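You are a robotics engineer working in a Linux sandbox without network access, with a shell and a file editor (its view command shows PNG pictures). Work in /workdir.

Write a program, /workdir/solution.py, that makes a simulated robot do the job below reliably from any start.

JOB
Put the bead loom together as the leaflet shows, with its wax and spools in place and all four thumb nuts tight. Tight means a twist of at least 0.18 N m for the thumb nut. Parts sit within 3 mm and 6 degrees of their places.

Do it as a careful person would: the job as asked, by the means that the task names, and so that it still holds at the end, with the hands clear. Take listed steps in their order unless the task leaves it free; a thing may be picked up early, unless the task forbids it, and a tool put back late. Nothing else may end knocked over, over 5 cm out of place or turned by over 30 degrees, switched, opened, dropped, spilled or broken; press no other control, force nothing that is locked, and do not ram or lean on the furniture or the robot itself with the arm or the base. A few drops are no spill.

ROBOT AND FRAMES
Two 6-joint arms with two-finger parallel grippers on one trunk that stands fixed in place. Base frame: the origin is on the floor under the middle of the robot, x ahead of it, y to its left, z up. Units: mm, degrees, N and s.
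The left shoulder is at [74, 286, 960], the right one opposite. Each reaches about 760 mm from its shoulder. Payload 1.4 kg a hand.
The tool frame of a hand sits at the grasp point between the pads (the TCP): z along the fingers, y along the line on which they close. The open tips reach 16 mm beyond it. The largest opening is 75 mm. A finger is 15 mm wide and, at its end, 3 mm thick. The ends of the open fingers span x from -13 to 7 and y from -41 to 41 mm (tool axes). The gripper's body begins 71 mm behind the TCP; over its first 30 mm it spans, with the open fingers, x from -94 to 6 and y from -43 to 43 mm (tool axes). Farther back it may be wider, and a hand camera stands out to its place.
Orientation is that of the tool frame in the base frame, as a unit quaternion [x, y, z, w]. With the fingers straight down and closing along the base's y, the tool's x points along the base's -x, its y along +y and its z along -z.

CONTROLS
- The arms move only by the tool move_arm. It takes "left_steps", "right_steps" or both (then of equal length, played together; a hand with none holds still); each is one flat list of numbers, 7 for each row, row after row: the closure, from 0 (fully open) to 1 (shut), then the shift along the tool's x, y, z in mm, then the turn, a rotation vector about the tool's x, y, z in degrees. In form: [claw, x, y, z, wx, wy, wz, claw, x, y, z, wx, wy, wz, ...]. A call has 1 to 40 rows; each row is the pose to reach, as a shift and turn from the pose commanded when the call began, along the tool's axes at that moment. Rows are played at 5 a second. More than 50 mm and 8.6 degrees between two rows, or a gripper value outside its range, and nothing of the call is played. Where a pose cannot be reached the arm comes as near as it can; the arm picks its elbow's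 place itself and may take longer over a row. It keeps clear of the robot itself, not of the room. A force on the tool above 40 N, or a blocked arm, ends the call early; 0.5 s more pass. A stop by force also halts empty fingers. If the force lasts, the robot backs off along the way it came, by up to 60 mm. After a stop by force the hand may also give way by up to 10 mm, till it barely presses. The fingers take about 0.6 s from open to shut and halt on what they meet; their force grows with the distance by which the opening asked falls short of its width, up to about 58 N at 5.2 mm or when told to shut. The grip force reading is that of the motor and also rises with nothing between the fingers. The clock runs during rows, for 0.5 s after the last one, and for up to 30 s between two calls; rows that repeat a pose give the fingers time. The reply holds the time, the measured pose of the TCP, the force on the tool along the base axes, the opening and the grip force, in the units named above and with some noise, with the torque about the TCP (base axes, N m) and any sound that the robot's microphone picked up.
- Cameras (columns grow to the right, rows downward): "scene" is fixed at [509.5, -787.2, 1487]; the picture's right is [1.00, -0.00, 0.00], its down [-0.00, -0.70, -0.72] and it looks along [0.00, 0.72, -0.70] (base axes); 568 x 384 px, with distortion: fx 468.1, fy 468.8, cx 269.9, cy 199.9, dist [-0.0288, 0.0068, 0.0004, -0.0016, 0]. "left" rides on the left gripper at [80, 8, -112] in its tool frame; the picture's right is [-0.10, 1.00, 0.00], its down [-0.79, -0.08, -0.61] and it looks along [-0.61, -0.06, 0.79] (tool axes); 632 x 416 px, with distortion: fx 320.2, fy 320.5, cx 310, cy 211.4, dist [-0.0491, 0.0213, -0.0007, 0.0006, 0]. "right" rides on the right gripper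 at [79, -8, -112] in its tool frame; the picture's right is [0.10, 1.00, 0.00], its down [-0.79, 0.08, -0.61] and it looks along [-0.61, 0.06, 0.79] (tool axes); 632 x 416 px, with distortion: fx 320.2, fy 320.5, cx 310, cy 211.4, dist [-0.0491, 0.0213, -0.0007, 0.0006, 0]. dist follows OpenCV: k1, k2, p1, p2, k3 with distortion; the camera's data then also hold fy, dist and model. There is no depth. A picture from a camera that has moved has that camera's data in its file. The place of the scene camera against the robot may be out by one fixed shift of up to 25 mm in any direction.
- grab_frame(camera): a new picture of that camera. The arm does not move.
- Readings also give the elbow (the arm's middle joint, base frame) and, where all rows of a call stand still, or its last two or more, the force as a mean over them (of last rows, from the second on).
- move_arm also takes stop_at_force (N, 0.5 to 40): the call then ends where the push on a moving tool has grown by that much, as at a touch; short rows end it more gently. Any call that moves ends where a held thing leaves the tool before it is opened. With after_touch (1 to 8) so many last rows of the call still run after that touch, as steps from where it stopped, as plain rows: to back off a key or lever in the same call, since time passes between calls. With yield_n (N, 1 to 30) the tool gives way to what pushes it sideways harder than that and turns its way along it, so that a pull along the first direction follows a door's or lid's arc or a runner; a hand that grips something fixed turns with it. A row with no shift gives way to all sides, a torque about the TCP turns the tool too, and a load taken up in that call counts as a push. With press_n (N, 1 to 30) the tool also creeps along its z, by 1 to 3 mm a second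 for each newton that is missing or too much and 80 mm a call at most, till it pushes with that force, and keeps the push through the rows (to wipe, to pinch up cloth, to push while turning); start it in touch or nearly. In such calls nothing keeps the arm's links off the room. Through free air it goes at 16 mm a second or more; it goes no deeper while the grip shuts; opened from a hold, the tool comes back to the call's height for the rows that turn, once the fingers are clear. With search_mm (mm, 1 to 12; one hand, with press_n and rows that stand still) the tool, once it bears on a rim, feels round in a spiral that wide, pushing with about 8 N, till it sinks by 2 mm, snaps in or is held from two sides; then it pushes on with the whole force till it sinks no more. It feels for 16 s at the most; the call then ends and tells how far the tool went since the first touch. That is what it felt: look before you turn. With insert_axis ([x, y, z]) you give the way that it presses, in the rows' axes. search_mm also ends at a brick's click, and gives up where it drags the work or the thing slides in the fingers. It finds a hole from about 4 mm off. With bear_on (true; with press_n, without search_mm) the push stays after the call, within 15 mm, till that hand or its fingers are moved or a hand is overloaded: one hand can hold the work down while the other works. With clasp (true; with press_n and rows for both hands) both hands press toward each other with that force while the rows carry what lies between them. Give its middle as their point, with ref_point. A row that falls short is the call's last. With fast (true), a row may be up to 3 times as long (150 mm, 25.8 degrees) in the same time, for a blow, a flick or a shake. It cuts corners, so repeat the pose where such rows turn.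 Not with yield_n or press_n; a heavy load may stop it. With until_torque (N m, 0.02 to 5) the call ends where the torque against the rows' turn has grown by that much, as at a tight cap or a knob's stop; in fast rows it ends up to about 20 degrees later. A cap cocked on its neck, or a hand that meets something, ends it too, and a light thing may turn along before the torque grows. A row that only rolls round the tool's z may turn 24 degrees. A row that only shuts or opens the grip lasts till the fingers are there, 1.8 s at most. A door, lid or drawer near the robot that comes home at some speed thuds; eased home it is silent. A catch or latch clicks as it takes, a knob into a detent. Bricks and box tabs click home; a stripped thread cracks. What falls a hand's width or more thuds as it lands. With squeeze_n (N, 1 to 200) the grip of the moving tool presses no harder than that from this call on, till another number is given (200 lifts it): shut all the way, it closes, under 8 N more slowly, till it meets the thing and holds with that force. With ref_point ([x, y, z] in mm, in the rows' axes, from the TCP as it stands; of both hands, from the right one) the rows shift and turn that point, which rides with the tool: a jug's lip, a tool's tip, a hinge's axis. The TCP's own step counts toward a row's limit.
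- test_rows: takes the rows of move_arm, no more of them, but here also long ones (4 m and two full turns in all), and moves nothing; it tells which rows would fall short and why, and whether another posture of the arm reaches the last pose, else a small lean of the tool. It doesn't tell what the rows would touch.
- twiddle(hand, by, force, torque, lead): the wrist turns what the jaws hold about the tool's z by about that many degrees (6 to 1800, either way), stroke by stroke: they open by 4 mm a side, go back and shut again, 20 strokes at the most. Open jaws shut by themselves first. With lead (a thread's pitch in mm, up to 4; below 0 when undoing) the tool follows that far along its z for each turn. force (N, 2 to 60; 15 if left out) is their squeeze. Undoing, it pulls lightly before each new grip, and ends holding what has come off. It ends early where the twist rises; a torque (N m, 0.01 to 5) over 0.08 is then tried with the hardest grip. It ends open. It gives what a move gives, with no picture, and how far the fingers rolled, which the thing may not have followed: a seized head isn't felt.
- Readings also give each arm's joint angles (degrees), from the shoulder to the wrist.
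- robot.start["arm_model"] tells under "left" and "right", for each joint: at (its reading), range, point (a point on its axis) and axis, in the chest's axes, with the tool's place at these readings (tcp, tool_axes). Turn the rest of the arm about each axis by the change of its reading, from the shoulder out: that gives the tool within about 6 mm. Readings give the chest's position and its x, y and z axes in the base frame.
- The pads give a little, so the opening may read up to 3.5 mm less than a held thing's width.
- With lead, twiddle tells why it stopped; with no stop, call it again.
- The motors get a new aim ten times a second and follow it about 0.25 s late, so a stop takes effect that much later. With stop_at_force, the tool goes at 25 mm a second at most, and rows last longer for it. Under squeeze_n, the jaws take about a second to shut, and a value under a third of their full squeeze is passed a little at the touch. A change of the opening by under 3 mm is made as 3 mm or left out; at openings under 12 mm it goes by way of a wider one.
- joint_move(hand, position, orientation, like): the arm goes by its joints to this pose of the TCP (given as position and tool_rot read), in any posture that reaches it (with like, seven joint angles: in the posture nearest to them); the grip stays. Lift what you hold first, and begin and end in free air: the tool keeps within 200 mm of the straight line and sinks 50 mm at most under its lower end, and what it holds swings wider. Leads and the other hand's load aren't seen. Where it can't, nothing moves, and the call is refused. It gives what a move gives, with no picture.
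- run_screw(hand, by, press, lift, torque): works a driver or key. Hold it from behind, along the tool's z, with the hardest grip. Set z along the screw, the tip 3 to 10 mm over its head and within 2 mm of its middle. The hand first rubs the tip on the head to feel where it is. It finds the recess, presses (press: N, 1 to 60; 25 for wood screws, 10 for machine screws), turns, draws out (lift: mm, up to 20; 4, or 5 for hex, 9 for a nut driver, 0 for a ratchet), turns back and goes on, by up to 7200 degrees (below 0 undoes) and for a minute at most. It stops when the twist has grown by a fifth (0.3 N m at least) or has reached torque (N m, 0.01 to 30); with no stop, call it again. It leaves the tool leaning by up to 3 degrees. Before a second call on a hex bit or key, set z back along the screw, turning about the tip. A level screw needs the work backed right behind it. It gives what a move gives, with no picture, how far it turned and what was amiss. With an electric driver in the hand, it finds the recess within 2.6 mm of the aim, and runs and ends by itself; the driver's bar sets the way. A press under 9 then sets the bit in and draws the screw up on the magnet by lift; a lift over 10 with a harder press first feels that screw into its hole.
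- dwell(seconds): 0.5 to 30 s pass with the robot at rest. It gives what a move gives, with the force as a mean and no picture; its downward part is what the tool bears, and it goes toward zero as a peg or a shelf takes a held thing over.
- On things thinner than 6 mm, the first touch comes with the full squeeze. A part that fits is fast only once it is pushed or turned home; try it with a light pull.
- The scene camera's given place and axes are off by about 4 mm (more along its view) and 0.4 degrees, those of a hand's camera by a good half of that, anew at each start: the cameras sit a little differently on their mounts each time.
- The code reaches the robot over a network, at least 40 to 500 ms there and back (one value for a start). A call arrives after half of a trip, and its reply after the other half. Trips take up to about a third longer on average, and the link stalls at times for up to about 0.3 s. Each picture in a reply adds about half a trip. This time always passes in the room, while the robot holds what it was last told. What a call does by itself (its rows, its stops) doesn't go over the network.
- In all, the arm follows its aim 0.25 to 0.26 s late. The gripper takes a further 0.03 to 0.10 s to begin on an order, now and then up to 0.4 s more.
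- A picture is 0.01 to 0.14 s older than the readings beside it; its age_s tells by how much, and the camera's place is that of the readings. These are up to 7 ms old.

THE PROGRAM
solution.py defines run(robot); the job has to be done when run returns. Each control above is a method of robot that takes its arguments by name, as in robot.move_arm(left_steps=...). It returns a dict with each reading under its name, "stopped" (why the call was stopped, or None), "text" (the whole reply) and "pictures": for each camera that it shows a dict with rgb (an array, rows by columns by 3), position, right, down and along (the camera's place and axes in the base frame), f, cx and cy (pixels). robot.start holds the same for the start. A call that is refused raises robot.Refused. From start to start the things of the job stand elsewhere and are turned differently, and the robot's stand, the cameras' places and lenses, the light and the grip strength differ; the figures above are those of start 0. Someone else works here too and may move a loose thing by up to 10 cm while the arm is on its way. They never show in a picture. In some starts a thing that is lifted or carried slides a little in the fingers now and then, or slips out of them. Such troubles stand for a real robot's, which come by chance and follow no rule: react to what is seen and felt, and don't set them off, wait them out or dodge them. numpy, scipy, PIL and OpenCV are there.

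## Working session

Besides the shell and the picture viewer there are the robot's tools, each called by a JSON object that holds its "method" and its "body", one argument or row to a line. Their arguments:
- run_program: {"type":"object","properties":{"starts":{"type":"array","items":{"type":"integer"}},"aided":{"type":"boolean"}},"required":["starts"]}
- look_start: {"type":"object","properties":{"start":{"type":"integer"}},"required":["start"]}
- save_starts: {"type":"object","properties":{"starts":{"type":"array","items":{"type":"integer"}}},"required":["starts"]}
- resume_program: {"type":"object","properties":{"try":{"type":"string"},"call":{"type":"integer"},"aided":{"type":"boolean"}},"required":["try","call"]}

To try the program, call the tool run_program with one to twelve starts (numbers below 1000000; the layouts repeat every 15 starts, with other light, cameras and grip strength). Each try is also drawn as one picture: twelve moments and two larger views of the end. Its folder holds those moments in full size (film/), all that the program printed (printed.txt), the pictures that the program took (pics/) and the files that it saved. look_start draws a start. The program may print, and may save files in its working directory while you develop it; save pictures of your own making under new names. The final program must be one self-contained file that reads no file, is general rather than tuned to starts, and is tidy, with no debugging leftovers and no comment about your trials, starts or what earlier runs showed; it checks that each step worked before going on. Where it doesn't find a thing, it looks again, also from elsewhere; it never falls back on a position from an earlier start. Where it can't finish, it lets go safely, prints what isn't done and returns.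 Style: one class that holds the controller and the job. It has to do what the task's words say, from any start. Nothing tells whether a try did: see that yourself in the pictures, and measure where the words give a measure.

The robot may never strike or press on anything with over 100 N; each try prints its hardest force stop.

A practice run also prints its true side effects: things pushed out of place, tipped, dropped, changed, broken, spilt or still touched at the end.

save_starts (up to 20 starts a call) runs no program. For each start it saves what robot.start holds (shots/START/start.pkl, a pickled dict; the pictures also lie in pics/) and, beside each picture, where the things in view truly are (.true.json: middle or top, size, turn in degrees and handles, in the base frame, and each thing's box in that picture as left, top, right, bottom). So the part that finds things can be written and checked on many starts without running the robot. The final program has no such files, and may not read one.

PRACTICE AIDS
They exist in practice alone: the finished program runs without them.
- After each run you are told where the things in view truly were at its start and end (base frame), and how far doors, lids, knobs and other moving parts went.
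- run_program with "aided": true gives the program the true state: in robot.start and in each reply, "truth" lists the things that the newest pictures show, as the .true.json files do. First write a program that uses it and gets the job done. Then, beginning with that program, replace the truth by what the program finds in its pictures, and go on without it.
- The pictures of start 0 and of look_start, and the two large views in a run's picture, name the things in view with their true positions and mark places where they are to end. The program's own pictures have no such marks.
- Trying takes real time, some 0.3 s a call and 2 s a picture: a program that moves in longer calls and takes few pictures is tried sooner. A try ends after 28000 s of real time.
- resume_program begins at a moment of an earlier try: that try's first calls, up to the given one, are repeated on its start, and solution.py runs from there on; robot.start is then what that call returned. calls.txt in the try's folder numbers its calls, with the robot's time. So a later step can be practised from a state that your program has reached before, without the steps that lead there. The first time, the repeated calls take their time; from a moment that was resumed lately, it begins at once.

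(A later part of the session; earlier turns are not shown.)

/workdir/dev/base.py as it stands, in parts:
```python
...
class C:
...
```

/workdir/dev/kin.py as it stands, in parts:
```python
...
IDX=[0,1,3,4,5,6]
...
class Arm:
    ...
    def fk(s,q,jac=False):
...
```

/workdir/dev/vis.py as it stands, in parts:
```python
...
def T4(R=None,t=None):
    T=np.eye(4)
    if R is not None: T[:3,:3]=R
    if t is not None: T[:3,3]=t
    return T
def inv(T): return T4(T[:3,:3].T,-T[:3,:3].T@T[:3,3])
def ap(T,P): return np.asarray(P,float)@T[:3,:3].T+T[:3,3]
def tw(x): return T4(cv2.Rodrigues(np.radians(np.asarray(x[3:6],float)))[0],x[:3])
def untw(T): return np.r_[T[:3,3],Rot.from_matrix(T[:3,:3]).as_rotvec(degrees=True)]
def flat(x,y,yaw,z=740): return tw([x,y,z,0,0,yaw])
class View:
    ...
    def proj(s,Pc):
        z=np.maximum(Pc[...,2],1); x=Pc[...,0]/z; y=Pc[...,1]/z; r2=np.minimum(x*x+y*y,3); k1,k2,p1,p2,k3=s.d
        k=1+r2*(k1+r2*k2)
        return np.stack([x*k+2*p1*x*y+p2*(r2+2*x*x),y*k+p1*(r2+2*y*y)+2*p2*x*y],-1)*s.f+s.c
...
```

View /workdir/v/a.png

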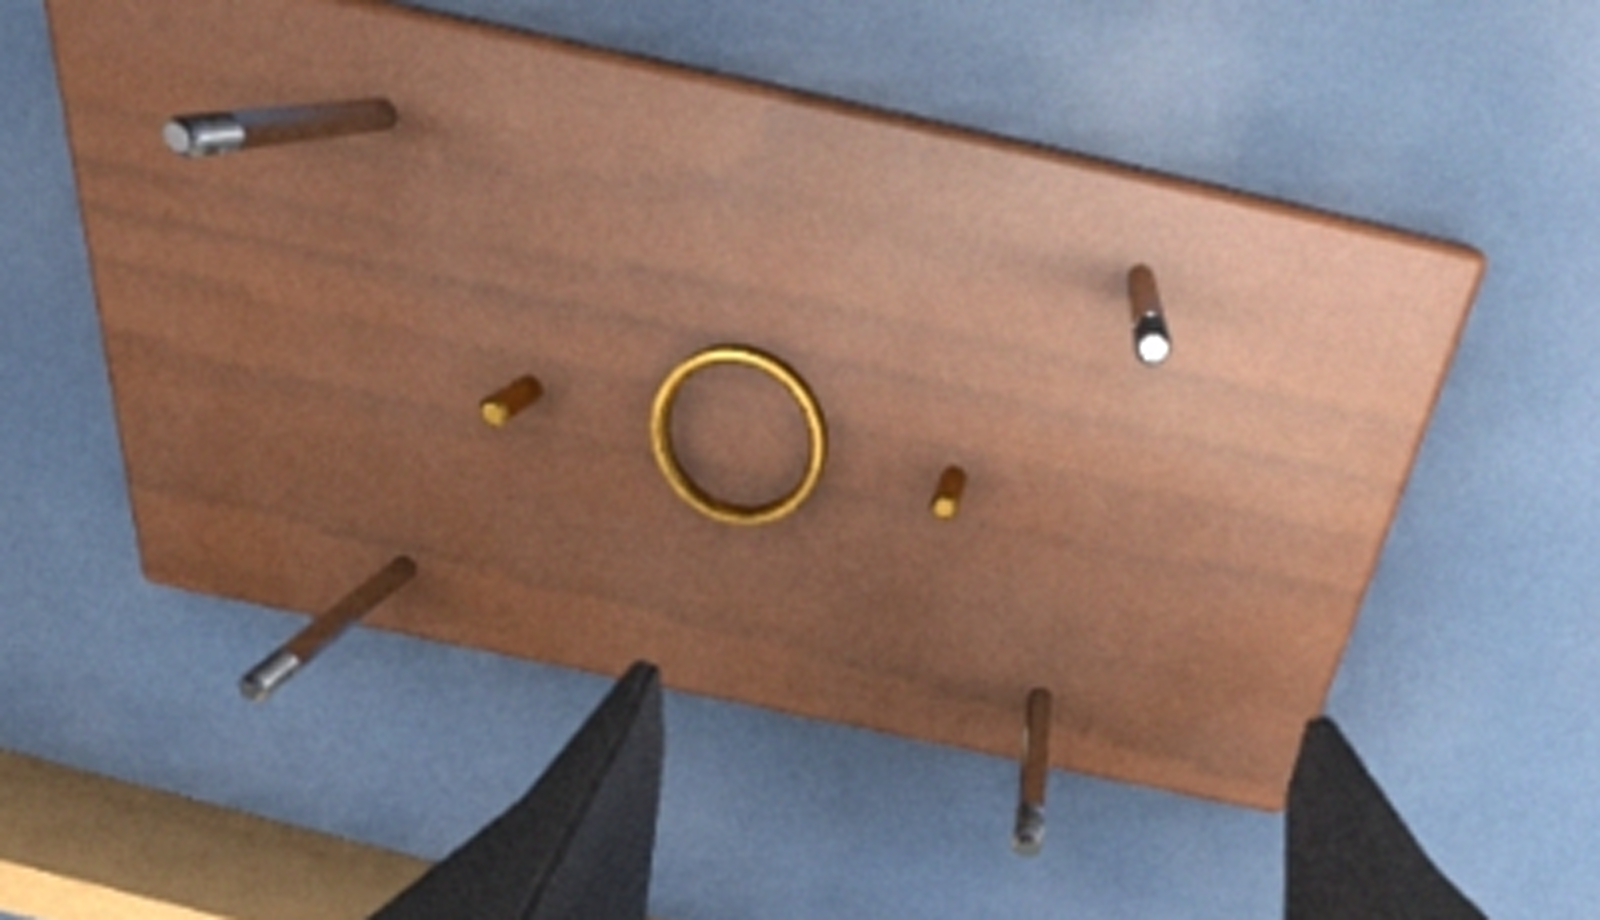

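```bash
cd /workdir; cat >> dev/vis.py <<'EOF'
X,Y,Z=np.eye(3)
def unit(v): return v/np.linalg.norm(v,axis=-1,keepdims=True)
class Shape:
    def __init__(s): s.lines=[];s.circles=[];s.tubes=[];s.boxes=[];s.rods=[]
    def line(s,a,b): s.lines.append((np.array(a,float),np.array(b,float))); return s
    def circle(s,c,ax,r): s.circles.append((np.array(c,float),ax,r)); return s
    def box(s,lo,hi,edges=True):
        lo,hi=np.minimum(lo,hi).astype(float),np.maximum(lo,hi).astype(float); s.boxes.append((lo,hi))
        if edges:
            for k in range(3):
                for i in (0,1):
                    for j in (0,1):
                        a=lo.copy();a[(k+1)%3]=(lo,hi)[i][(k+1)%3];a[(k+2)%3]=(lo,hi)[j][(k+2)%3];b=a.copy();b[k]=hi[k];s.line(a,b)
        return s
    def rod(s,a,b,r,caps=(1,1),solid=True):
        a,b=np.array(a,float),np.array(b,float); s.tubes.append((a,b,r))
        if solid: s.rods.append((a,b,r))
        for c,on in zip((a,b),caps):
            if on: s.circle(c,unit(b-a),r)
        return s
    def samples(s,eye,counts=None,step=3):
        P=[];D=[];C=[];I=[]
        def n_of(l,m):
            n=counts[len(C)] if counts is not None else max(m,int(l/step)); C.append(n); return n
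        segs=list(s.lines)
        for a,b,r in s.tubes:
            u=unit(b-a); e=eye-a; e=e-(e@u)*u; d=np.linalg.norm(e); e=e/d; c=min(r/d,1); w=np.cross(u,e)*np.sqrt(1-c*c)
            for sg in(-1,1): o=r*(c*e+sg*w); segs.append((a+o,b+o))
        for a,b in segs:
            n=n_of(np.linalg.norm(b-a),1); t=(np.arange(n)+.5)/n
            P.append(a+t[:,None]*(b-a)); D.append(np.tile(unit(b-a),(n,1)))
        for c,ax,r in s.circles:
            n=n_of(6.3*r,12); t=np.arange(n)*2*np.pi/n; u=unit(np.cross(ax,X if abs(ax[0])<.7 else Y)); v=np.cross(ax,u)
            P.append(c+r*(np.cos(t)[:,None]*u+np.sin(t)[:,None]*v)); D.append(-np.sin(t)[:,None]*u+np.cos(t)[:,None]*v)
        return np.vstack(P),np.vstack(D),C
    def hides(s,eye,P,shrink=0.25):
        d=P-eye; d=np.where(np.abs(d)<1e-9,1e-9,d); hid=np.zeros(len(P),bool)
        for lo,hi in s.boxes:
            t0=(lo+shrink-eye)/d;t1=(hi-shrink-eye)/d
            a=np.minimum(t0,t1).max(1);b=np.maximum(t0,t1).min(1); hid|=(a<b)&(a<1)&(b>0)
        for a,b,r in s.rods:
            L=np.linalg.norm(b-a);u=(b-a)/L;e=eye-a;du=d@u;du=np.where(np.abs(du)<1e-9,1e-9,du);eu=e@u
            dp=d-du[:,None]*u;ep=e-eu*u;A=(dp*dp).sum(1)+1e-12;B=dp@ep;disc=B*B-A*(ep@ep-(r-shrink)**2);sq=np.sqrt(np.maximum(disc,0))
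            s0=(shrink-eu)/du;s1=(L-shrink-eu)/du
            t0=np.maximum((-B-sq)/A,np.minimum(s0,s1));t1=np.minimum((-B+sq)/A,np.maximum(s0,s1)); hid|=(disc>0)&(t0<t1)&(t0<1)&(t1>0)
        return hid
def peaks(v,uv,n,L):
    d=np.arange(-L-1,L+1.01,0.5); t=np.c_[-n[:,1],n[:,0]]
    def get(o):
        m=(uv[:,None]+o*t[:,None]+d[None,:,None]*n[:,None]).astype(np.float32)
        return cv2.remap(v.feat,m,None,cv2.INTER_LINEAR,borderMode=cv2.BORDER_REPLICATE)
    a,b,c=get(-1),get(0),get(1); m=(a+b+c)/3
    gn=np.linalg.norm(m[:,2:]-m[:,:-2],axis=2); gt=np.linalg.norm((c-a)[:,1:-1],axis=2)/2
    g0,g1,g2=gn[:,:-2],gn[:,1:-1],gn[:,2:]
    pk=(g1>=g0)&(g1>g2); off=0.25*(g0-g2)/np.minimum(g0-2*g1+g2,-1e-6)
    st=np.maximum(g1-gt[:,1:-1]-0.02,0)*pk; st=st/(st+0.08)
    k=np.argsort(-st,1)[:,:6]
    return np.take_along_axis(d[2:-2]+np.clip(off,-.3,.3),k,1),np.take_along_axis(st,k,1)
def visible(v,Tc,items,step=3):
    out=[]
    for i,(sh,To) in enumerate(items):
        M=inv(Tc)@To; eye=inv(M)[:3,3]; P,D,C=sh.samples(eye,step=step*np.linalg.norm(eye)/320)
        Pc=ap(M,P); uv=v.proj(Pc); t=v.proj(ap(M,P+.2*D))-uv; ln=np.linalg.norm(t,axis=1)
        ok=(Pc[:,2]>20)&(uv[:,0]>3)&(uv[:,1]>3)&(uv[:,0]<v.w-4)&(uv[:,1]<v.h-4)&(ln*Pc[:,2]>.2*v.f[0]*.25)
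        k=np.flatnonzero(ok); k=k[~v.block[uv[k,1].astype(int),uv[k,0].astype(int)]]
        for sh2,T2 in items:
            if len(k): N=inv(T2)@To; k=k[~sh2.hides(ap(inv(T2),Tc[:3,3]),ap(N,P[k]))]
        t=t[k]/ln[k,None]; out.append(dict(P=P[k],uv=uv[k],n=np.c_[t[:,1],-t[:,0]],k=k,C=C,eye=eye))
    return out
def fit_cam(v,Tc,items,sig0=5,prior=(10,3),rounds=3):
    T0=Tc.copy()
    for sig in np.geomspace(sig0,0.8,rounds):
        S=visible(v,Tc,items); Pw=np.vstack([ap(To,o['P']) for o,(sh,To) in zip(S,items)]); uv=np.vstack([o['uv'] for o in S]); n=np.vstack([o['n'] for o in S])
        if len(uv)<10: return Tc,0,None
        d,st=peaks(v,uv,n,np.ceil(2.5*sig)+1)
        def pred(T): return ((v.proj(ap(inv(T),Pw))-uv)*n).sum(1)
        J=np.array([(pred(Tc@tw(e*.01))-pred(Tc))/.01 for e in np.eye(6)]).T
        W0=np.diag(1/np.repeat(prior,3)**2.)
        for sg in np.geomspace(sig,max(sig/2.5,0.6),6):
            r=d-pred(Tc)[:,None]; w=st*np.exp(-.5*(r/sg)**2); w/=w.sum(1,keepdims=True)+0.15
            ww=w.sum(1); H=J.T@(J*ww[:,None])/sg**2/4
            Tc=Tc@tw(np.linalg.solve(H+W0,J.T@(w*r).sum(1)/sg**2/4-W0@untw(inv(T0)@Tc)))
    return Tc,ww.mean(),H
def draw(v,Tc,items,k=2):
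    im=cv2.resize(v.rgb[:,:,::-1],None,fx=k,fy=k,interpolation=cv2.INTER_CUBIC)
    for o in visible(v,Tc,items):
        for u in o['uv']: cv2.circle(im,tuple(np.round(((u+.5)*k-.5)*16).astype(int)),14,(0,255,0),-1,cv2.LINE_AA,4)
    return im
EOF
cat > dev/geo.py <<'EOF'
from vis import *
G=dict(bh=12,sx=82,sy=50,sr=3,sh=88,px=50,pr=2.5,ph=32,ro=20,ri=17,rh=17,bx=150,by=70,
 nr=13.2,nh=17,nk=9,nb=8,nhole=3.2,wr=16,wh=20,wt=15,fr=13.5,fh=40,ft=3,cr=12.5,fhole=3.5,
 sl=138,st=9,sH=46,shx=82,shr=3.5,n0=112,n1=126,nz=28,nc=4,
 cl=62,cw=11,ch=12,chx=50,chr=3.6,spl=30,spr=3,
 rl=39,rr=13,ar=6,k0=61,k1=72,kr=12,rz=23,ry=30,tx=62,ty=85,th=6)
def shapes(g):
    g=type('g',(),g); S={}
    b=Shape().box([-g.bx,-g.by,0],[g.bx,g.by,g.bh])
    for i in(-1,1):
        for j in(-1,1): b.rod([i*g.sx,j*g.sy,g.bh],[i*g.sx,j*g.sy,g.sh],g.sr,(0,1))
        b.rod([i*g.px,0,g.bh],[i*g.px,0,g.ph],g.pr,(0,1))
    b.circle([0,0,g.rh],Z,g.ro).circle([0,0,g.rh],Z,g.ri)
    S['loom bed']=b
    S['thumb nut']=Shape().rod([0,0,g.nk],[0,0,g.nh],g.nr).rod([0,0,0],[0,0,g.nk],g.nb,(1,0)).circle([0,0,g.nh],Z,g.nhole)
    S['thread wax']=Shape().rod([0,0,0],[0,0,g.wh-1],g.wr,(1,0)).circle([0,0,g.wh],Z,g.wt)
    S['warp spool']=Shape().rod([0,0,0],[0,0,g.ft],g.fr,(1,0)).rod([0,0,g.ft],[0,0,g.fh-g.ft],g.cr,(1,0)).rod([0,0,g.fh-g.ft],[0,0,g.fh],g.fr).circle([0,0,g.fh],Z,g.fhole)
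    s=Shape().box([-g.sl,-g.st,0],[g.sl,g.st,g.nz],0).box([-g.n0,-g.st,0],[g.n0,g.st,g.sH],0)
    for j in(-1,1):
        s.line([-g.sl,j*g.st,0],[g.sl,j*g.st,0]).line([-g.n0+g.nc,j*g.st,g.sH],[g.n0-g.nc,j*g.st,g.sH])
        s.box([j*g.n1,-g.st,0],[j*g.sl,g.st,g.sH-3],0).circle([j*g.shx,0,g.sH],Z,g.shr).line([j*g.sl,-g.st,0],[j*g.sl,g.st,0])
        s.line([j*(g.n0-g.nc),-g.st,g.sH],[j*(g.n0-g.nc),g.st,g.sH])
        for i in(-1,1):
            s.line([j*g.sl,i*g.st,0],[j*g.sl,i*g.st,g.sH-6]).line([j*g.n0,i*g.st,g.nz],[j*g.n1,i*g.st,g.nz])
            for x in(g.n0,g.n1): s.line([j*x,i*g.st,g.nz],[j*x,i*g.st,g.sH-6])
    S['loom side']=s
    S['comb bar']=Shape().box([-g.cw,-g.cl,0],[g.cw,g.cl,g.ch]).circle([0,g.chx,g.ch],Z,g.chr).circle([0,-g.chx,g.ch],Z,g.chr).rod([0,-g.spl,g.ch+3],[0,g.spl,g.ch+3],g.spr,(0,0))
    r=Shape().rod([0,-g.rl,g.rz],[0,g.rl,g.rz],g.rr)
    for j in(-1,1): r.rod([0,j*g.rl,g.rz],[0,j*g.k0,g.rz],g.ar,(0,0)).rod([0,j*g.k0,g.rz],[0,j*g.k1,g.rz],g.kr)
    S['warp roller']=r
    S['roller rest']=Shape().box([-g.tx,-g.ty,0],[g.tx,g.ty,g.th])
    return S
def gmask(v,h):
    m=np.zeros((v.h,v.w),np.uint8)
    pts=np.array([[222,160],[240,165],[240,310],[380,310],[380,170],[400,172],[440,220],[500,280],[535,330],[470,416],[110,416],[50,330],[100,265],[175,215]])
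    if h=='left': pts=np.c_[620-pts[:,0],pts[:,1]-3]
    cv2.fillPoly(m,[pts.astype(np.int32)],1); v.block=cv2.dilate(m,np.ones((9,9)))>0
def coarse(v,Tc,items):
    a=np.where(v.block,0,np.clip((v.warm-(-0.05))*4,-1,1)).astype(np.float32)
    S=visible(v,Tc,items); Pw=np.vstack([ap(To,o['P']) for o,(sh,To) in zip(S,items)]); n=np.vstack([o['n'] for o in S])
    f=cv2.GaussianBlur(v.feat,(0,0),2); gx=cv2.Sobel(f,-1,1,0)/8;gy=cv2.Sobel(f,-1,0,1)/8
    best=[]
    for rz in(-3,0,3):
      for rx in np.arange(-6,6.1,.75):
        for ry in np.arange(-6,6.1,.75):
            T=Tc@tw([0,0,0,rx,ry,rz]); uv=v.proj(ap(inv(T),Pw)).round().astype(int); x=uv[:,0].clip(0,v.w-1);y=uv[:,1].clip(0,v.h-1)
            g=np.linalg.norm(gx[y,x]*n[:,:1]+gy[y,x]*n[:,1:],axis=1)-np.linalg.norm(gx[y,x]*n[:,1:]-gy[y,x]*n[:,:1],axis=1); g=np.maximum(g,0)*~v.block[y,x]
            best.append(((g/(g+.04)).mean(),len(best),T))
    best.sort(reverse=True)
    return max([fit_cam(v,T,items,5) for _,_,T in best[:12:3]],key=lambda r:r[1])
EOF
cat > dev/g1.py <<'EOF'
import sys,pickle
from geo import *
run=sys.argv[1]
L=pickle.load(open(f'/workdir/runs/{run}/log.pkl','rb')); P=[r for t,r in L if t=='pic' and r['cam']!='scene']
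T=[t for t in L[0][1]['truth'] if t['name']!='leaflet']; S=shapes(G)
items=[(S[t['name']],flat(*t['centre'][:2],t['yaw'])) for t in T]
out=[]
for i,r in enumerate(P):
    v=View(r['pic']); gmask(v,r['cam'])
    Tc,q,H=coarse(v,v.T,items); out.append((Tc,q))
    print(i,r['tag'],round(q,2),(Tc[:3,3]-v.T[:3,3]).round(1),untw(Tc@inv(v.T))[3:].round(1))
    cv2.imwrite(f'/workdir/v/f{i}.png',draw(v,Tc,items))
pickle.dump(out,open(f'/workdir/runs/{run}/cams.pkl','wb'))
EOF
cd dev; time python3 g1.py 004_start13
```

```text
0 bed 0.59 [-14.3   2.5  -9.9] [ 0.2 -5.3 -0.4]
1 bed 0.52 [-6.2  4.9 -3. ] [ 0.4 -4.3 -0.8]
2 bed 0.55 [-12.3   4.2  -1.4] [ 0.5 -2.8 -1.7]
3 bed 0.52 [-8.3  5.2  2. ] [ 1.6 -3.9 -0.1]
4 bed 0.49 [-11.6   1.7   0.9] [ 1.5 -5.   0.2]
5 bed 0.51 [-10.7   5.8  -7.7] [ 1.9 -5.2 -0.4]
6 bed 0.5 [-10.8   5.6  -7.8] [ 2.  -5.2 -0.4]
7 bed 0.51 [-10.6   5.7  -7.7] [ 1.9 -5.2 -0.4]
8 bed 0.51 [-10.7   5.7  -7.8] [ 1.9 -5.2 -0.4]
9 bed 0.48 [-10.5   9.1  -0. ] [ 2.1 -3.8 -0.8]
10 bed 0.55 [-13.3   9.7 -11.3] [ 1.2 -4.1 -1. ]
11 bed 0.46 [-10.3  -3.3  -0.8] [ 0.5 -4.1 -0.2]
12 bed 0.51 [-12.8   1.7  -4. ] [ 2.  -3.2 -0.4]
13 bed 0.59 [-7.   3.9 -0.3] [ 0.6 -4.3 -0.6]
14 bed 0.59 [-2.   2.5 -0.6] [-0.5 -3.8 -0.9]
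15 bed 0.58 [-9.4  7.3 -3.8] [ 1.  -4.  -0.9]
16 bed 0.59 [-9.1  9.1 -8.7] [ 0.6 -4.3 -1. ]
17 bed 0.56 [-8.7  6.1 -1.4] [ 1.1 -4.  -0.5]
18 bed 0.52 [-11.4  -0.6  -7.6] [-0.  -4.6 -0.2]
19 bed 0.61 [-11.8   4.2  -4.4] [ 0.7 -3.5 -1.2]
20 bed 0.57 [-14.8   9.7 -10. ] [ 0.6 -4.4 -1.6]
21 thread wax 0.66 [-2.1 -2.8 -1.5] [-1.8 -4.  -0.5]
22 thread wax 0.49 [-6.8 -2.6 -2.4] [-1.6 -3.2 -0.7]
23 warp spool 0.68 [-6.  -3.1 -5.2] [-2.1 -2.9 -0.9]
24 warp spool 0.66 [-6.2 -4.3 -5.1] [-1.9 -3.2 -0.9]
25 warp spool 0.61 [-4.2 -3.7  1.6] [-1.8 -3.1 -0.8]
26 warp spool 0.6 [-3.8 -5.1  0.6] [-1.9 -3.2 -0.5]
27 loom side 0.72 [-6.2  1.1 -2.5] [ 0.7 -2.6 -0.7]
28 loom side 0.67 [-5.3 -0.1 -6.9] [ 0.8 -3.1 -0.7]
29 loom side 0.64 [-8.6 -5.2  2.3] [ 0.3 -2.9 -0.6]
30 loom side 0.66 [-2.9  0.1 -0.7] [ 1.2 -2.4 -0. ]
31 rest 0.47 [ -2.4 -12.   -4. ] [ 1.  -1.8 -0.6]
32 rest 0.42 [-0.3 -0.3 -8.6] [-0.8 -1.7 -1.2]
33 rest 0.48 [-0.9 -2.7 -7.5] [-0.4 -2.  -1.3]
34 rest 0.48 [-1.7 -7.5 -4.6] [-0.6 -1.5 -1.2]
35 rest 0.47 [-1.1 -8.7 -1.7] [-0.1 -2.  -1.2]
36 rest 0.46 [ 2.  -6.1  0. ] [ 0.2 -2.3 -1. ]
37 rest 0.41 [ 0.6 -4.9 -3.2] [ 0.1 -1.8 -1. ]
38 rest 0.49 [-0.9 -8.3 -1.4] [-0.2 -2.2 -1.2]
real	0m27.236s
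user	0m27.174s
sys	0m0.256s
```

```bash
cd /workdir; cat > dev/mont.py <<'EOF'
import sys,cv2,numpy as np
cols=int(sys.argv[1]); sc=float(sys.argv[2]); ims=[]
for a in sys.argv[3:]:
    p=a.split(':'); im=cv2.imread(p[0])
    if len(p)>1: x0,y0,x1,y1=map(int,p[1].split(',')); im=im[y0:y1,x0:x1]
    ims.append(cv2.resize(im,None,fx=sc,fy=sc,interpolation=cv2.INTER_AREA if sc<1 else cv2.INTER_CUBIC))
H=max(i.shape[0] for i in ims);W=max(i.shape[1] for i in ims)
ims=[cv2.copyMakeBorder(i,0,H-i.shape[0],0,W-i.shape[1],0) for i in ims]
while len(ims)%cols: ims.append(ims[0]*0)
cv2.imwrite('/workdir/v/a.png',np.vstack([np.hstack(ims[i:i+cols]) for i in range(0,len(ims),cols)]))
EOF
python3 dev/mont.py 2 0.8 v/f1.png:0,0,1264,560 v/f28.png:0,0,1264,560 v/f34.png:0,0,1264,560 v/f13.png:0,0,1264,560
```

```text
(no output)
```

View /workdir/v/a.png

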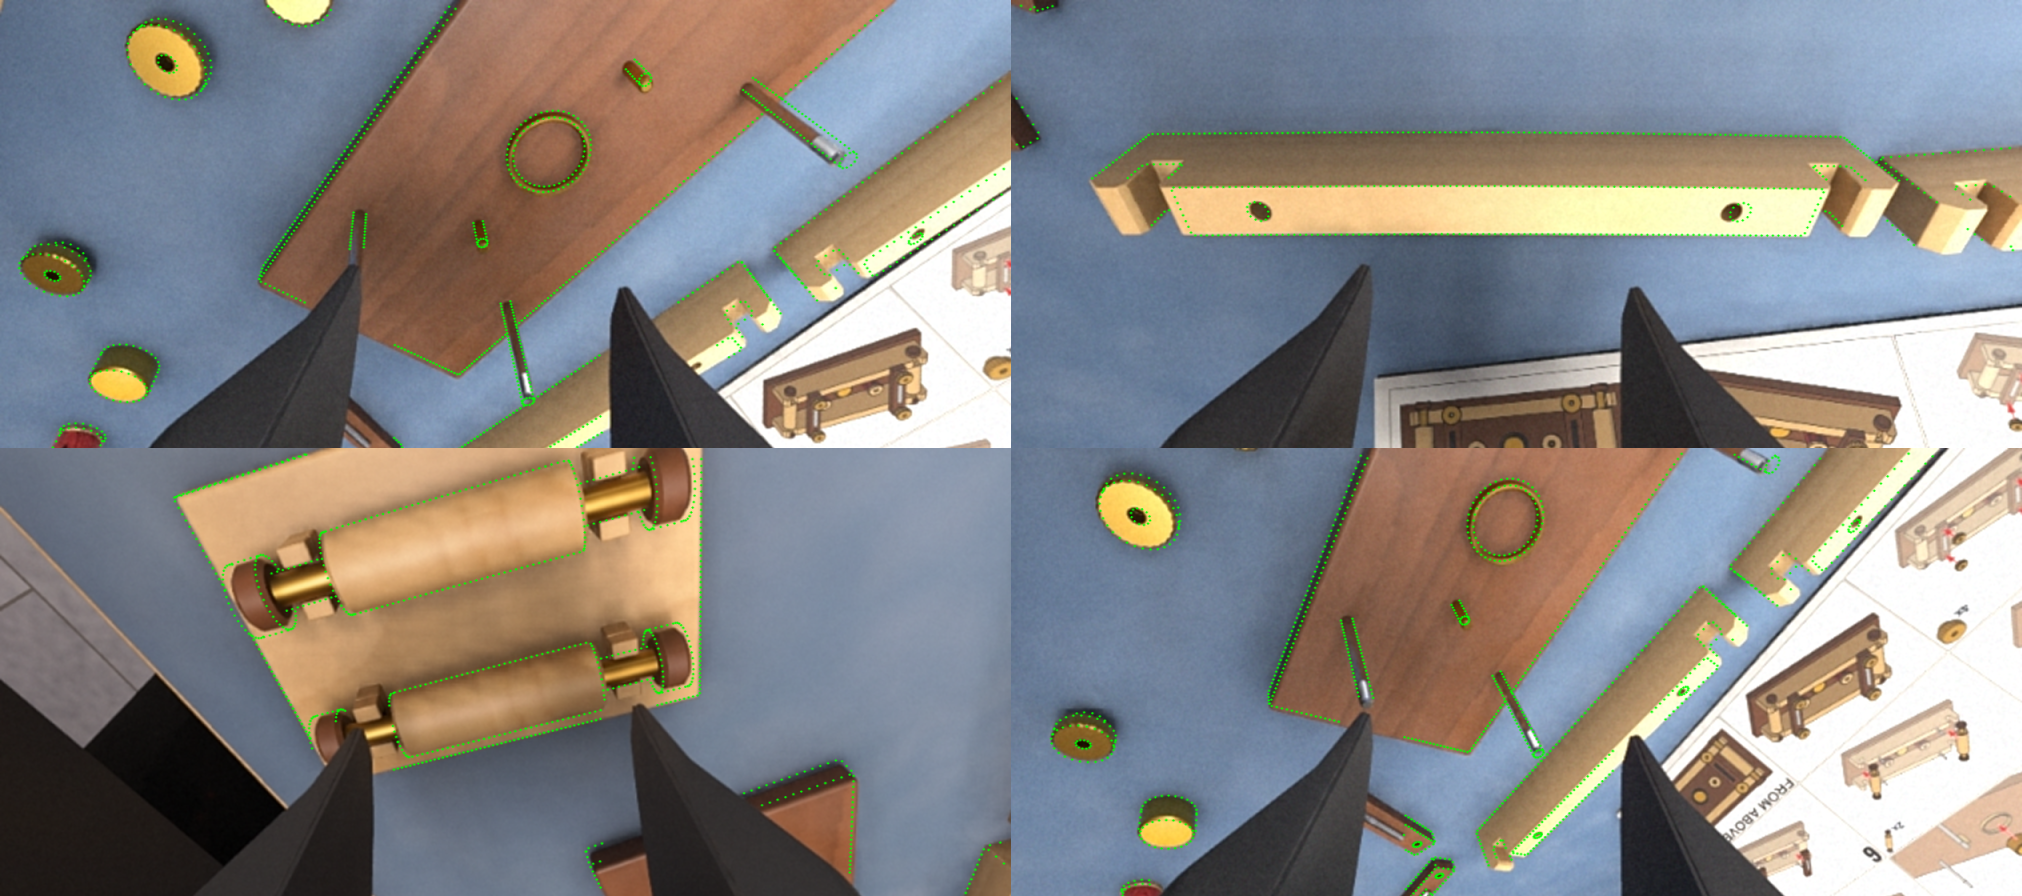

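```bash
cd /workdir/dev; python3 - <<'EOF'
import re
s=open('vis.py').read()
s=s.replace("""        dark=(""","""        s.img=cv2.GaussianBlur(s.rgb.astype(np.float32),(0,0),0.5)
        dark=(""")
s=s.replace("return cv2.remap(v.feat,m,","return cv2.remap(v.img,m,")
s=s.replace("""    st=np.maximum(g1-gt[:,1:-1]-0.02,0)*pk; st=st/(st+0.08)""","""    st=np.maximum((g1-gt[:,1:-1])/(m[:,2:-2].mean(2)+25)-0.025,0)*pk; st=st/(st+0.1)""")
open('vis.py','w').write(s)
EOF
cat > g2.py <<'EOF'
import sys,pickle,json,os
from geo import *
runs=sys.argv[1:]
if os.path.exists('G.json'): G.update(json.load(open('G.json')))
else: G.update(shx=80,sx=80)
G.update(json.loads(os.environ.get('SET','{}')))
fixed=os.environ.get('FIX','bx by sl').split()
keys=[k for k in G if k not in fixed]
views=[];objs=[]
for run in runs:
    L=pickle.load(open(f'/workdir/runs/{run}/log.pkl','rb')); P=[r for t,r in L if t=='pic' and r['cam']!='scene']
    T=[t for t in L[0][1]['truth'] if t['name']!='leaflet']; ids=list(range(len(objs),len(objs)+len(T)))
    objs+=[dict(name=t['name'],x0=np.array([*t['centre'][:2],t['yaw']]),x=np.array([*t['centre'][:2],t['yaw']])) for t in T]
    for r,(Tc,q) in zip(P,pickle.load(open(f'/workdir/runs/{run}/cams.pkl','rb'))):
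        v=View(r['pic']); gmask(v,r['cam']); views.append(dict(v=v,T=Tc,ids=ids,run=run))
ng=len(keys);no=3*len(objs);N=ng+no+6*len(views)
for sig in [2.5,1.5,1.2,1,.8,.7,.6,.6]:
    H=np.zeros((N,N));b=np.zeros(N);S=shapes(G);Sg=[shapes(dict(G,**{k:G[k]+.01})) for k in keys]
    for vi,w_ in enumerate(views):
        v=w_['v'];Tc=w_['T'];items=[(S[objs[i]['name']],flat(*objs[i]['x'])) for i in w_['ids']]; tot=[];Hc=0
        for o,i,(sh,To) in zip(visible(v,Tc,items),w_['ids'],items):
            if len(o['P'])<3: continue
            f=lambda Tc,To,P:((v.proj(ap(inv(Tc)@To,P))-o['uv'])*o['n']).sum(1)*100
            J=[];cols=[];P0=sh.samples(o['eye'],o['C'])[0]
            for k in range(ng):
                s2=Sg[k][objs[i]['name']]
                if all(np.array_equal(np.hstack([np.hstack(x) for x in getattr(s2,a)]or[0]),np.hstack([np.hstack(x) for x in getattr(sh,a)]or[0])) for a in('lines','circles','tubes')): continue
                J.append(f(Tc,To,s2.samples(o['eye'],o['C'])[0][o['k']]));cols.append(k)
            for k in range(3): J.append(f(Tc,flat(*(objs[i]['x']+.01*np.eye(3)[k])),o['P']));cols.append(ng+3*i+k)
            for k in range(6): J.append(f(Tc@tw(.01*np.eye(6)[k]),To,o['P']));cols.append(ng+no+6*vi+k)
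            J=np.array(J).T;d,st=peaks(v,o['uv'],o['n'],np.ceil(3*sig))
            w=st*np.exp(-.5*(d/sig)**2);w/=w.sum(1,keepdims=True)+.15;ww=w.sum(1);tot.append(ww)
            H[np.ix_(cols,cols)]+=J.T@(J*ww[:,None]);b[cols]+=J.T@(w*d).sum(1); Hc=Hc+J[:,-6:].T@(J[:,-6:]*ww[:,None])
        w_['q']=np.hstack(tot).mean();w_['H']=Hc
    H[:ng,:ng]+=np.eye(ng)*.5;H[ng+no:,ng+no:]+=np.eye(6*len(views))*.02
    for i,o in enumerate(objs): k=slice(ng+3*i,ng+3*i+3);H[k,k]+=np.eye(3)*10;b[k]-=10*(o['x']-o['x0'])
    dx=np.linalg.solve(H,b)*1.3
    for k in range(ng): G[keys[k]]+=dx[k]
    for i,o in enumerate(objs): o['x']=o['x']+dx[ng+3*i:ng+3*i+3]
    for vi,w_ in enumerate(views): w_['T']=w_['T']@tw(dx[ng+no+6*vi:ng+no+6*vi+6])
    print(sig,np.mean([w['q'] for w in views]).round(3))
print({k:round(float(x),2) for k,x in G.items()});json.dump(G,open('G.json','w'))
print([(o['name'].split()[-1],*(o['x']-o['x0']).round(1).tolist()) for o in objs])
S=shapes(G)
for run in runs: pickle.dump([(w['T'],w['H']) for w in views if w['run']==run],open(f'/workdir/runs/{run}/cams.pkl','wb'))
for vi,w_ in enumerate(views): cv2.imwrite(f'/workdir/v/f{vi}.png',draw(w_['v'],w_['T'],[(S[objs[i]['name']],flat(*objs[i]['x'])) for i in w_['ids']],3))
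EOF
time python3 g2.py 004_start13;  python3 g2.py 004_start13; cd ..; python3 dev/mont.py 2 0.8 v/f1.png:100,0,1400,600 v/f28.png:100,200,1400,600 v/f34.png:200,0,1400,600 v/f21.png:600,100,1700,800 
```

```text
2.5 0.773
1.5 0.772
1.2 0.764
1 0.755
0.8 0.737
0.7 0.727
0.6 0.713
0.6 0.714
{'bh': 16.4, 'sx': 80.42, 'sy': 50.23, 'sr': 2.87, 'sh': 86.78, 'px': 49.26, 'pr': 2.9, 'ph': 38.27, 'ro': 18.32, 'ri': 17.98, 'rh': 21.15, 'bx': 150.0, 'by': 70.0, 'nr': 12.69, 'nh': 16.25, 'nk': 6.32, 'nb': 7.34, 'nhole': 3.06, 'wr': 15.81, 'wh': 19.46, 'wt': 14.54, 'fr': 13.54, 'fh': 38.88, 'ft': 2.98, 'cr': 13.0, 'fhole': 3.39, 'sl': 138.0, 'st': 9.23, 'sH': 45.82, 'shx': 80.2, 'shr': 3.28, 'n0': 112.53, 'n1': 123.91, 'nz': 25.29, 'nc': 1.43, 'cl': 62.08, 'cw': 10.94, 'ch': 11.27, 'chx': 50.1, 'chr': 3.58, 'spl': 30.0, 'spr': 3.4, 'rl': 39.32, 'rr': 13.08, 'ar': 4.92, 'k0': 62.69, 'k1': 71.34, 'kr': 10.78, 'rz': 22.42, 'ry': 30.0, 'tx': 61.93, 'ty': 85.06, 'th': 6.47}
[('bed', 0.3, -0.0, 0.0), ('wax', -0.0, -0.4, -0.0), ('spool', 0.5, -1.0, -0.0), ('side', 1.2, 0.4, -0.3), ('roller', -0.3, 1.2, -0.5), ('bar', 0.3, -0.2, 0.1), ('spool', -0.5, -0.5, 0.0), ('side', 0.6, -0.0, -0.2), ('roller', -0.2, 0.9, -0.5), ('bar', 0.2, -0.6, -0.6), ('nut', -0.3, -0.1, -0.0), ('nut', 0.1, -0.9, -0.0), ('nut', -0.9, -0.3, 0.0), ('nut', -0.8, 0.3, -0.0), ('rest', -0.0, 1.2, -0.5)]
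2.5 0.801
1.5 0.781
1.2 0.77
1 0.759
0.8 0.743
0.7 0.732
0.6 0.717
0.6 0.717
{'bh': 16.4, 'sx': 80.41, 'sy': 50.25, 'sr': 2.86, 'sh': 86.76, 'px': 49.25, 'pr': 2.9, 'ph': 38.29, 'ro': 17.99, 'ri': 17.97, 'rh': 21.19, 'bx': 150.0, 'by': 70.0, 'nr': 12.7, 'nh': 16.3, 'nk': 6.36, 'nb': 7.16, 'nhole': 3.06, 'wr': 15.81, 'wh': 19.46, 'wt': 14.54, 'fr': 13.54, 'fh': 38.88, 'ft': 2.98, 'cr': 12.99, 'fhole': 3.39, 'sl': 138.0, 'st': 9.23, 'sH': 45.82, 'shx': 80.21, 'shr': 3.28, 'n0': 112.54, 'n1': 123.9, 'nz': 25.29, 'nc': 1.42, 'cl': 62.07, 'cw': 10.94, 'ch': 11.27, 'chx': 50.09, 'chr': 3.58, 'spl': 30.0, 'spr': 3.41, 'rl': 39.35, 'rr': 13.08, 'ar': 4.91, 'k0': 63.36, 'k1': 71.42, 'kr': 10.82, 'rz': 22.36, 'ry': 30.0, 'tx': 61.94, 'ty': 85.1, 'th': 6.44}
[('bed', 0.3, -0.0, 0.0), ('wax', -0.0, -0.4, -0.0), ('spool', 0.5, -1.0, -0.0), ('side', 1.2, 0.5, -0.3), ('roller', -0.3, 1.1, -0.5), ('bar', 0.3, -0.2, 0.1), ('spool', -0.5, -0.5, 0.0), ('side', 0.6, -0.0, -0.2), ('roller', -0.1, 0.8, -0.5), ('bar', 0.2, -0.6, -0.6), ('nut', -0.3, -0.1, 0.0), ('nut', 0.1, -0.9, -0.0), ('nut', -1.0, -0.2, 0.0), ('nut', -0.8, 0.3, -0.0), ('rest', -0.2, 1.2, -0.5)]
real	0m34.400s
user	0m34.099s
sys	0m0.511s
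```

View /workdir/v/a.png

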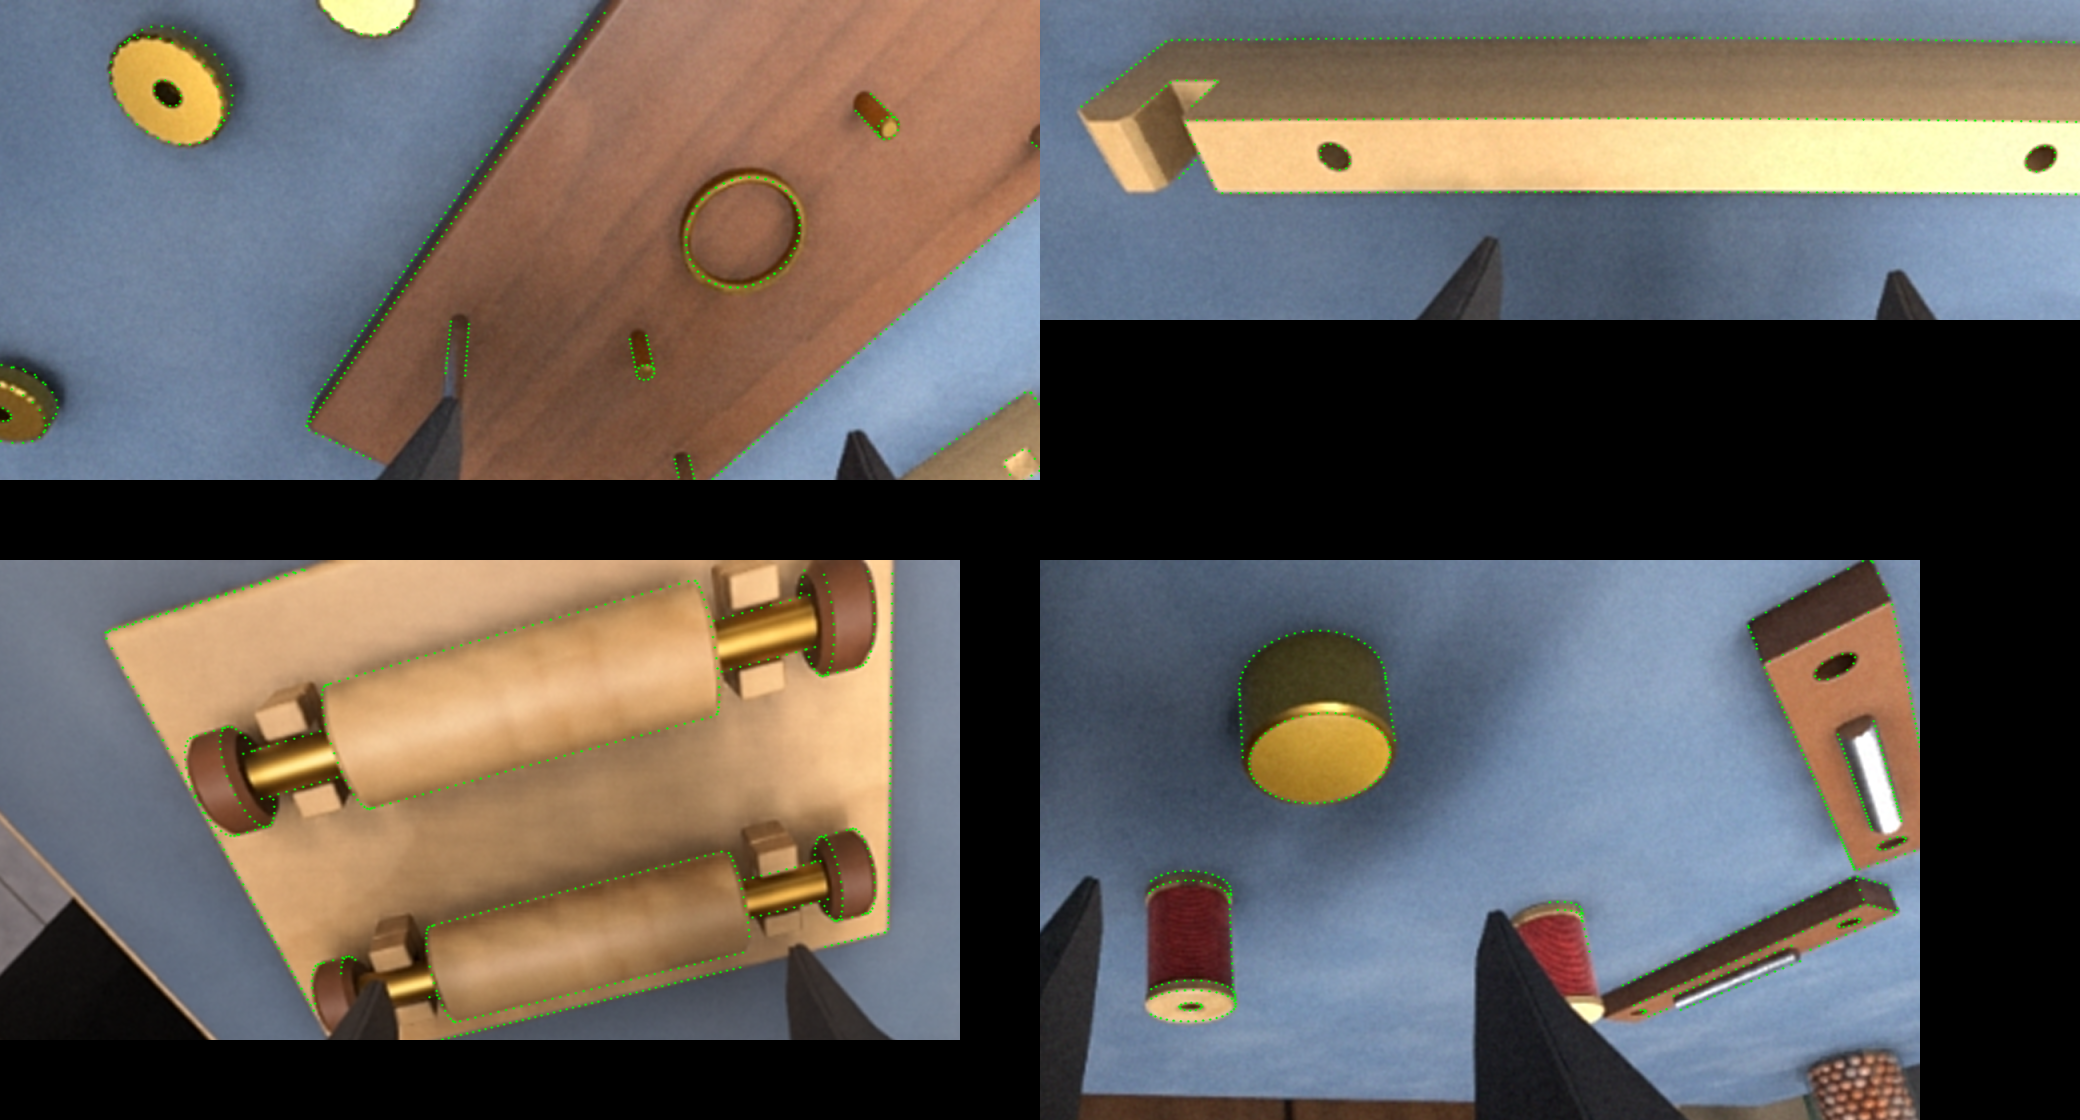

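```bash
cd /workdir/dev; cat > a1.py <<'EOF'
import sys,pickle
from vis import *
from kin import *
from scipy.optimize import least_squares
np.set_printoptions(linewidth=200,suppress=True,precision=2)
run=sys.argv[1];h=sys.argv[2]
L=pickle.load(open(f'/workdir/runs/{run}/log.pkl','rb')); A=Arm(L[0][1],h)
P=[];prev=None;lastdir=np.zeros(6)
for t,r in L:
    if t=='move' and r['hand']==h:
        q=np.array(r[h+'_joint angles'])[IDX]
        if prev is not None: d=q-prev; lastdir=np.where(np.abs(d)>.4,np.sign(d),lastdir)
        prev=q
    if t=='pic' and r['cam']!='scene': P.append(dict(r,dir=lastdir.copy()))
C=pickle.load(open(f'/workdir/runs/{run}/cams.pkl','rb'))
D=[]
for r,(Tc,H) in zip(P,C):
    if r['cam']!=h: continue
    q=np.array(r[h+'_joint angles'])[IDX]; p,R,J,pts=A.fk(q,True); Tn=View(r['pic']).T; Tt=T4(Rot.from_quat(r[h+'_tool_rot']).as_matrix(),r[h+'_position'])
    ax=J[3:].T; com=p+R@[-43,0,-130]
    lev=lambda i,x: ax[i]@np.cross(x-pts[i],[0,0,-1])/100
    tau=np.array([0,lev(1,com)*1.2+lev(1,pts[3])*.8+lev(1,pts[2])*1.2,lev(2,com)*1.2+lev(2,pts[3])*.8,lev(3,com)*1.2,lev(4,com)*1.2,lev(5,p+R@[-20,0,-100])])
    cov=np.linalg.inv(H+1e-3*np.eye(6))*.5**2*4+np.diag([.3,.3,.3,.05,.05,.05])**2
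    D.append(dict(q=q,Tn=Tn,Tc=Tc,M=inv(Tt)@Tn,Tt=Tt,tau=tau,dir=r['dir'],W=np.linalg.cholesky(np.linalg.inv(cov)).T,F=inv(T4(R,p))))
def pred(x,d,use):
    q=d['q']+x[:6]+use[0]*x[6:12]*d['tau']+use[1]*x[12:18]*d['dir']+use[2]*x[30:36]*np.tanh(d['tau']*5)
    p,R=A.fk(q); return tw(x[24:30]*use[3])@T4(R,p)@d['F']@d['Tt']@d['M']@tw(x[18:24])
pri=np.r_[[2]*6,[1]*6,[.5]*6,[2.5]*3,[.25]*3,[1,1,1,.2,.2,.2],[.5]*6]
for use in [(0,0,0,0),(1,0,0,0),(1,1,0,0),(1,0,1,0),(1,1,1,0),(1,1,1,1)]:
    f=lambda x: np.r_[np.hstack([d['W']@untw(inv(d['Tc'])@pred(x,d,use)) for d in D]),x/pri]
    s=least_squares(f,np.zeros(36),loss='soft_l1');x=s.x
    E=np.array([np.r_[(pred(x,d,use)@inv(d['M']))[:3,3]-(d['Tc']@inv(d['M']))[:3,3],untw(pred(x,d,use)@inv(d['Tc']))[3:]] for d in D])
    print(use,'cost',round(s.cost,1),'rms tcp',E.std(0),'\n   off',x[:6],'comp',x[6:12],'dir',x[12:18],'\n   play',x[30:],'cam',x[18:24],'base',x[24:30])
if len(sys.argv)>3:
  for d,e in zip(D,E): print(d['q'],e)
EOF
python3 a1.py 004_start13 right 1
```

```text
(0, 0, 0, 0) cost 1178.0 rms tcp [2.89 5.6  3.54 0.55 0.32 0.15] 
   off [ 0.32 -0.61  2.63 -5.63  0.17  1.09] comp [-0.  0. -0.  0.  0. -0.] dir [ 0. -0. -0. -0.  0.  0.] 
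   play [0. 0. 0. 0. 0. 0.] cam [ -1.16   3.64 -13.48  -0.32   0.29   0.38] base [0. 0. 0. 0. 0. 0.]
(1, 0, 0, 0) cost 1006.3 rms tcp [2.09 4.63 3.64 0.54 0.33 0.13] 
   off [ 0.22 -2.63  0.77 -4.58 -0.03  1.09] comp [-0.    0.19  0.32  0.76 -0.1   1.93] dir [ 0.  0.  0. -0.  0.  0.] 
   play [0. 0. 0. 0. 0. 0.] cam [-0.18  0.88 -8.96 -0.29  0.11  0.15] base [0. 0. 0. 0. 0. 0.]
(1, 1, 0, 0) cost 967.9 rms tcp [2.06 4.58 3.36 0.5  0.29 0.14] 
   off [ 0.21 -2.49  0.82 -4.46  0.02  1.1 ] comp [-0.    0.18  0.28  0.98 -1.48  2.62] dir [ 0.04 -0.07 -0.22 -0.11 -0.05 -0.08] 
   play [0. 0. 0. 0. 0. 0.] cam [-0.15 -0.08 -9.07 -0.28  0.13  0.16] base [0. 0. 0. 0. 0. 0.]
(1, 0, 1, 0) cost 970.5 rms tcp [2.37 4.53 3.43 0.52 0.26 0.13] 
   off [ 0.22 -2.38  0.16 -4.62  0.01  1.1 ] comp [ 0.    0.14  0.41  0.64 -0.21  0.4 ] dir [-0. -0. -0.  0. -0. -0.] 
   play [ 0.    0.28  0.01  0.13 -0.09  0.41] cam [-0.22  0.95 -9.74 -0.29  0.15  0.16] base [ 0.  0.  0. -0.  0. -0.]
(1, 1, 1, 0) cost 947.4 rms tcp [2.25 4.47 3.28 0.5  0.26 0.14] 
   off [ 0.24 -2.31  0.32 -4.49  0.04  1.1 ] comp [-0.    0.14  0.36  0.28 -0.38  0.39] dir [ 0.03  0.04 -0.1   0.03 -0.08 -0.08] 
   play [ 0.    0.2   0.02  0.34 -0.38  0.43] cam [-0.24  0.44 -9.57 -0.31  0.13  0.16] base [-0. -0. -0.  0. -0.  0.]
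(1, 1, 1, 1) cost 121.6 rms tcp [0.58 0.39 0.39 0.17 0.1  0.08] 
   off [-0.24 -0.14 -0.12 -3.2  -0.33  1.  ] comp [0.   0.06 0.01 0.18 0.02 0.16] dir [-0.06  0.   -0.03 -0.03 -0.07 -0.04] 
   play [ 0.    0.23 -0.01  0.23  0.1   0.02] cam [ 1.29 -1.18 -1.14 -0.15  0.24  0.16] base [ 2.19 -4.75 -4.15 -0.26 -1.03  0.2 ]
[ -1.5  -5.3 128.3  44.2  80.9  30. ] [ 0.02 -0.12  0.03  0.05  0.08 -0.03]
[  7.7   1.7 126.2  45.2  91.8  60.2] [-0.37 -0.13 -0.74  0.02  0.07  0.02]
[ 20.4  15.3 109.7  49.7  89.5 -40.8] [ 0.38  0.22  0.5  -0.02 -0.05 -0.03]
[ 16.9 -18.8 139.6  38.2 101.2  63.8] [-0.34 -0.2   0.07  0.02 -0.05  0.01]
[ 11.3 -53.  151.1  48.8  93.4  59.5] [-0.   -0.14 -0.08 -0.04  0.07 -0.13]
[ 18.7 -59.  154.5  49.5  94.9  38.8] [-0.05  0.28  0.07 -0.12 -0.03  0.01]
[ 18.7 -59.  154.5  49.5  94.9  38.8] [ 0.02  0.32  0.12 -0.12 -0.    0.  ]
[ 18.7 -59.  154.5  49.5  94.9  38.8] [-0.03  0.31  0.08 -0.12 -0.02  0.  ]
[ 18.7 -59.  154.5  49.5  94.9  38.8] [-0.04  0.29  0.09 -0.11 -0.02  0.01]
[ 39.5 -37.2 150.2  41.5 106.8  97.1] [-0.17  0.37  0.24  0.04  0.04 -0.03]
[26.  29.3 80.4 80.  91.9 19.5] [ 0.03 -1.17  0.21  0.07  0.09 -0.05]
[ -3.2 -50.5 161.9  34.4  69.7 -40.9] [0.05 0.23 0.94 0.06 0.   0.05]
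[ 26.9 -17.7 145.   29.3 108.3 -26.1] [1.37 0.09 0.14 0.03 0.09 0.04]
[  6.2 -14.8 133.8  42.7  92.4  68.4] [-0.52 -0.34 -0.28  0.01 -0.01 -0.03]
[-0.7 28.3 94.3 68.3 87.7 90.9] [-0.69 -0.2  -0.19  0.04 -0.28 -0.  ]
[15.9  7.1 98.  74.2 89.9 49.7] [ 0.37 -0.25  0.01  0.15 -0.08  0.07]
[15.4 26.6 92.8 72.4 91.4 44.5] [-0.59 -0.62  0.16  0.06  0.03 -0.02]
[ 14.3  -9.9 124.9  52.9  91.5  59.3] [ 0.48 -0.51  0.21  0.1   0.14 -0.07]
[-11.2 -31.6 141.3  52.7  74.6  16. ] [ 0.2  -0.07  0.31  0.08  0.09 -0.11]
[  8.9   7.4  97.3  75.   89.1 -35.2] [ 0.05  0.04 -0.09 -0.05 -0.11  0.02]
[20.9 32.6 78.2 77.  87.7  9.5] [ 0.01 -0.19 -0.01  0.07  0.07  0.08]
[-38.8   0.  152.9   1.5 102.4  31.9] [ 0.28  0.6   0.02 -0.11 -0.02 -0.01]
[-48.8   0.5 149.    6.   76.8 -17. ] [ 0.99  0.09  0.19 -0.11  0.02  0.01]
[-56.3  35.6  98.4  45.1  89.5  11.2] [ 1.1  -0.07 -0.5  -0.57 -0.22  0.2 ]
[-55.1  29.  107.9  35.9  91.3  10.6] [ 0.7   0.44 -0.11 -0.43 -0.07  0.09]
[-56.    6.9 145.6  -8.1  90.    9.9] [ 0.81  0.44 -0.69 -0.36 -0.06  0.19]
[-58.    9.9 138.5   2.9  91.6  26.7] [ 0.06 -0.13 -0.17 -0.42 -0.09  0.11]
[ -1.7  40.4  80.4  45.7  85.9 -28.4] [-0.66  0.1  -0.08 -0.14 -0.02 -0.09]
[-3.  59.9 46.7 71.3 90.   5.4] [-1.44  0.51  1.32 -0.12 -0.3   0.09]
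[ -2.7  22.9 115.3  12.4  79.6 -56.9] [-0.35  0.31  0.17  0.04  0.07 -0.05]
[ -0.1  28.6 103.3  22.3  90.4 -20.1] [-0.74 -0.75 -0.4  -0.03  0.07 -0.13]
```

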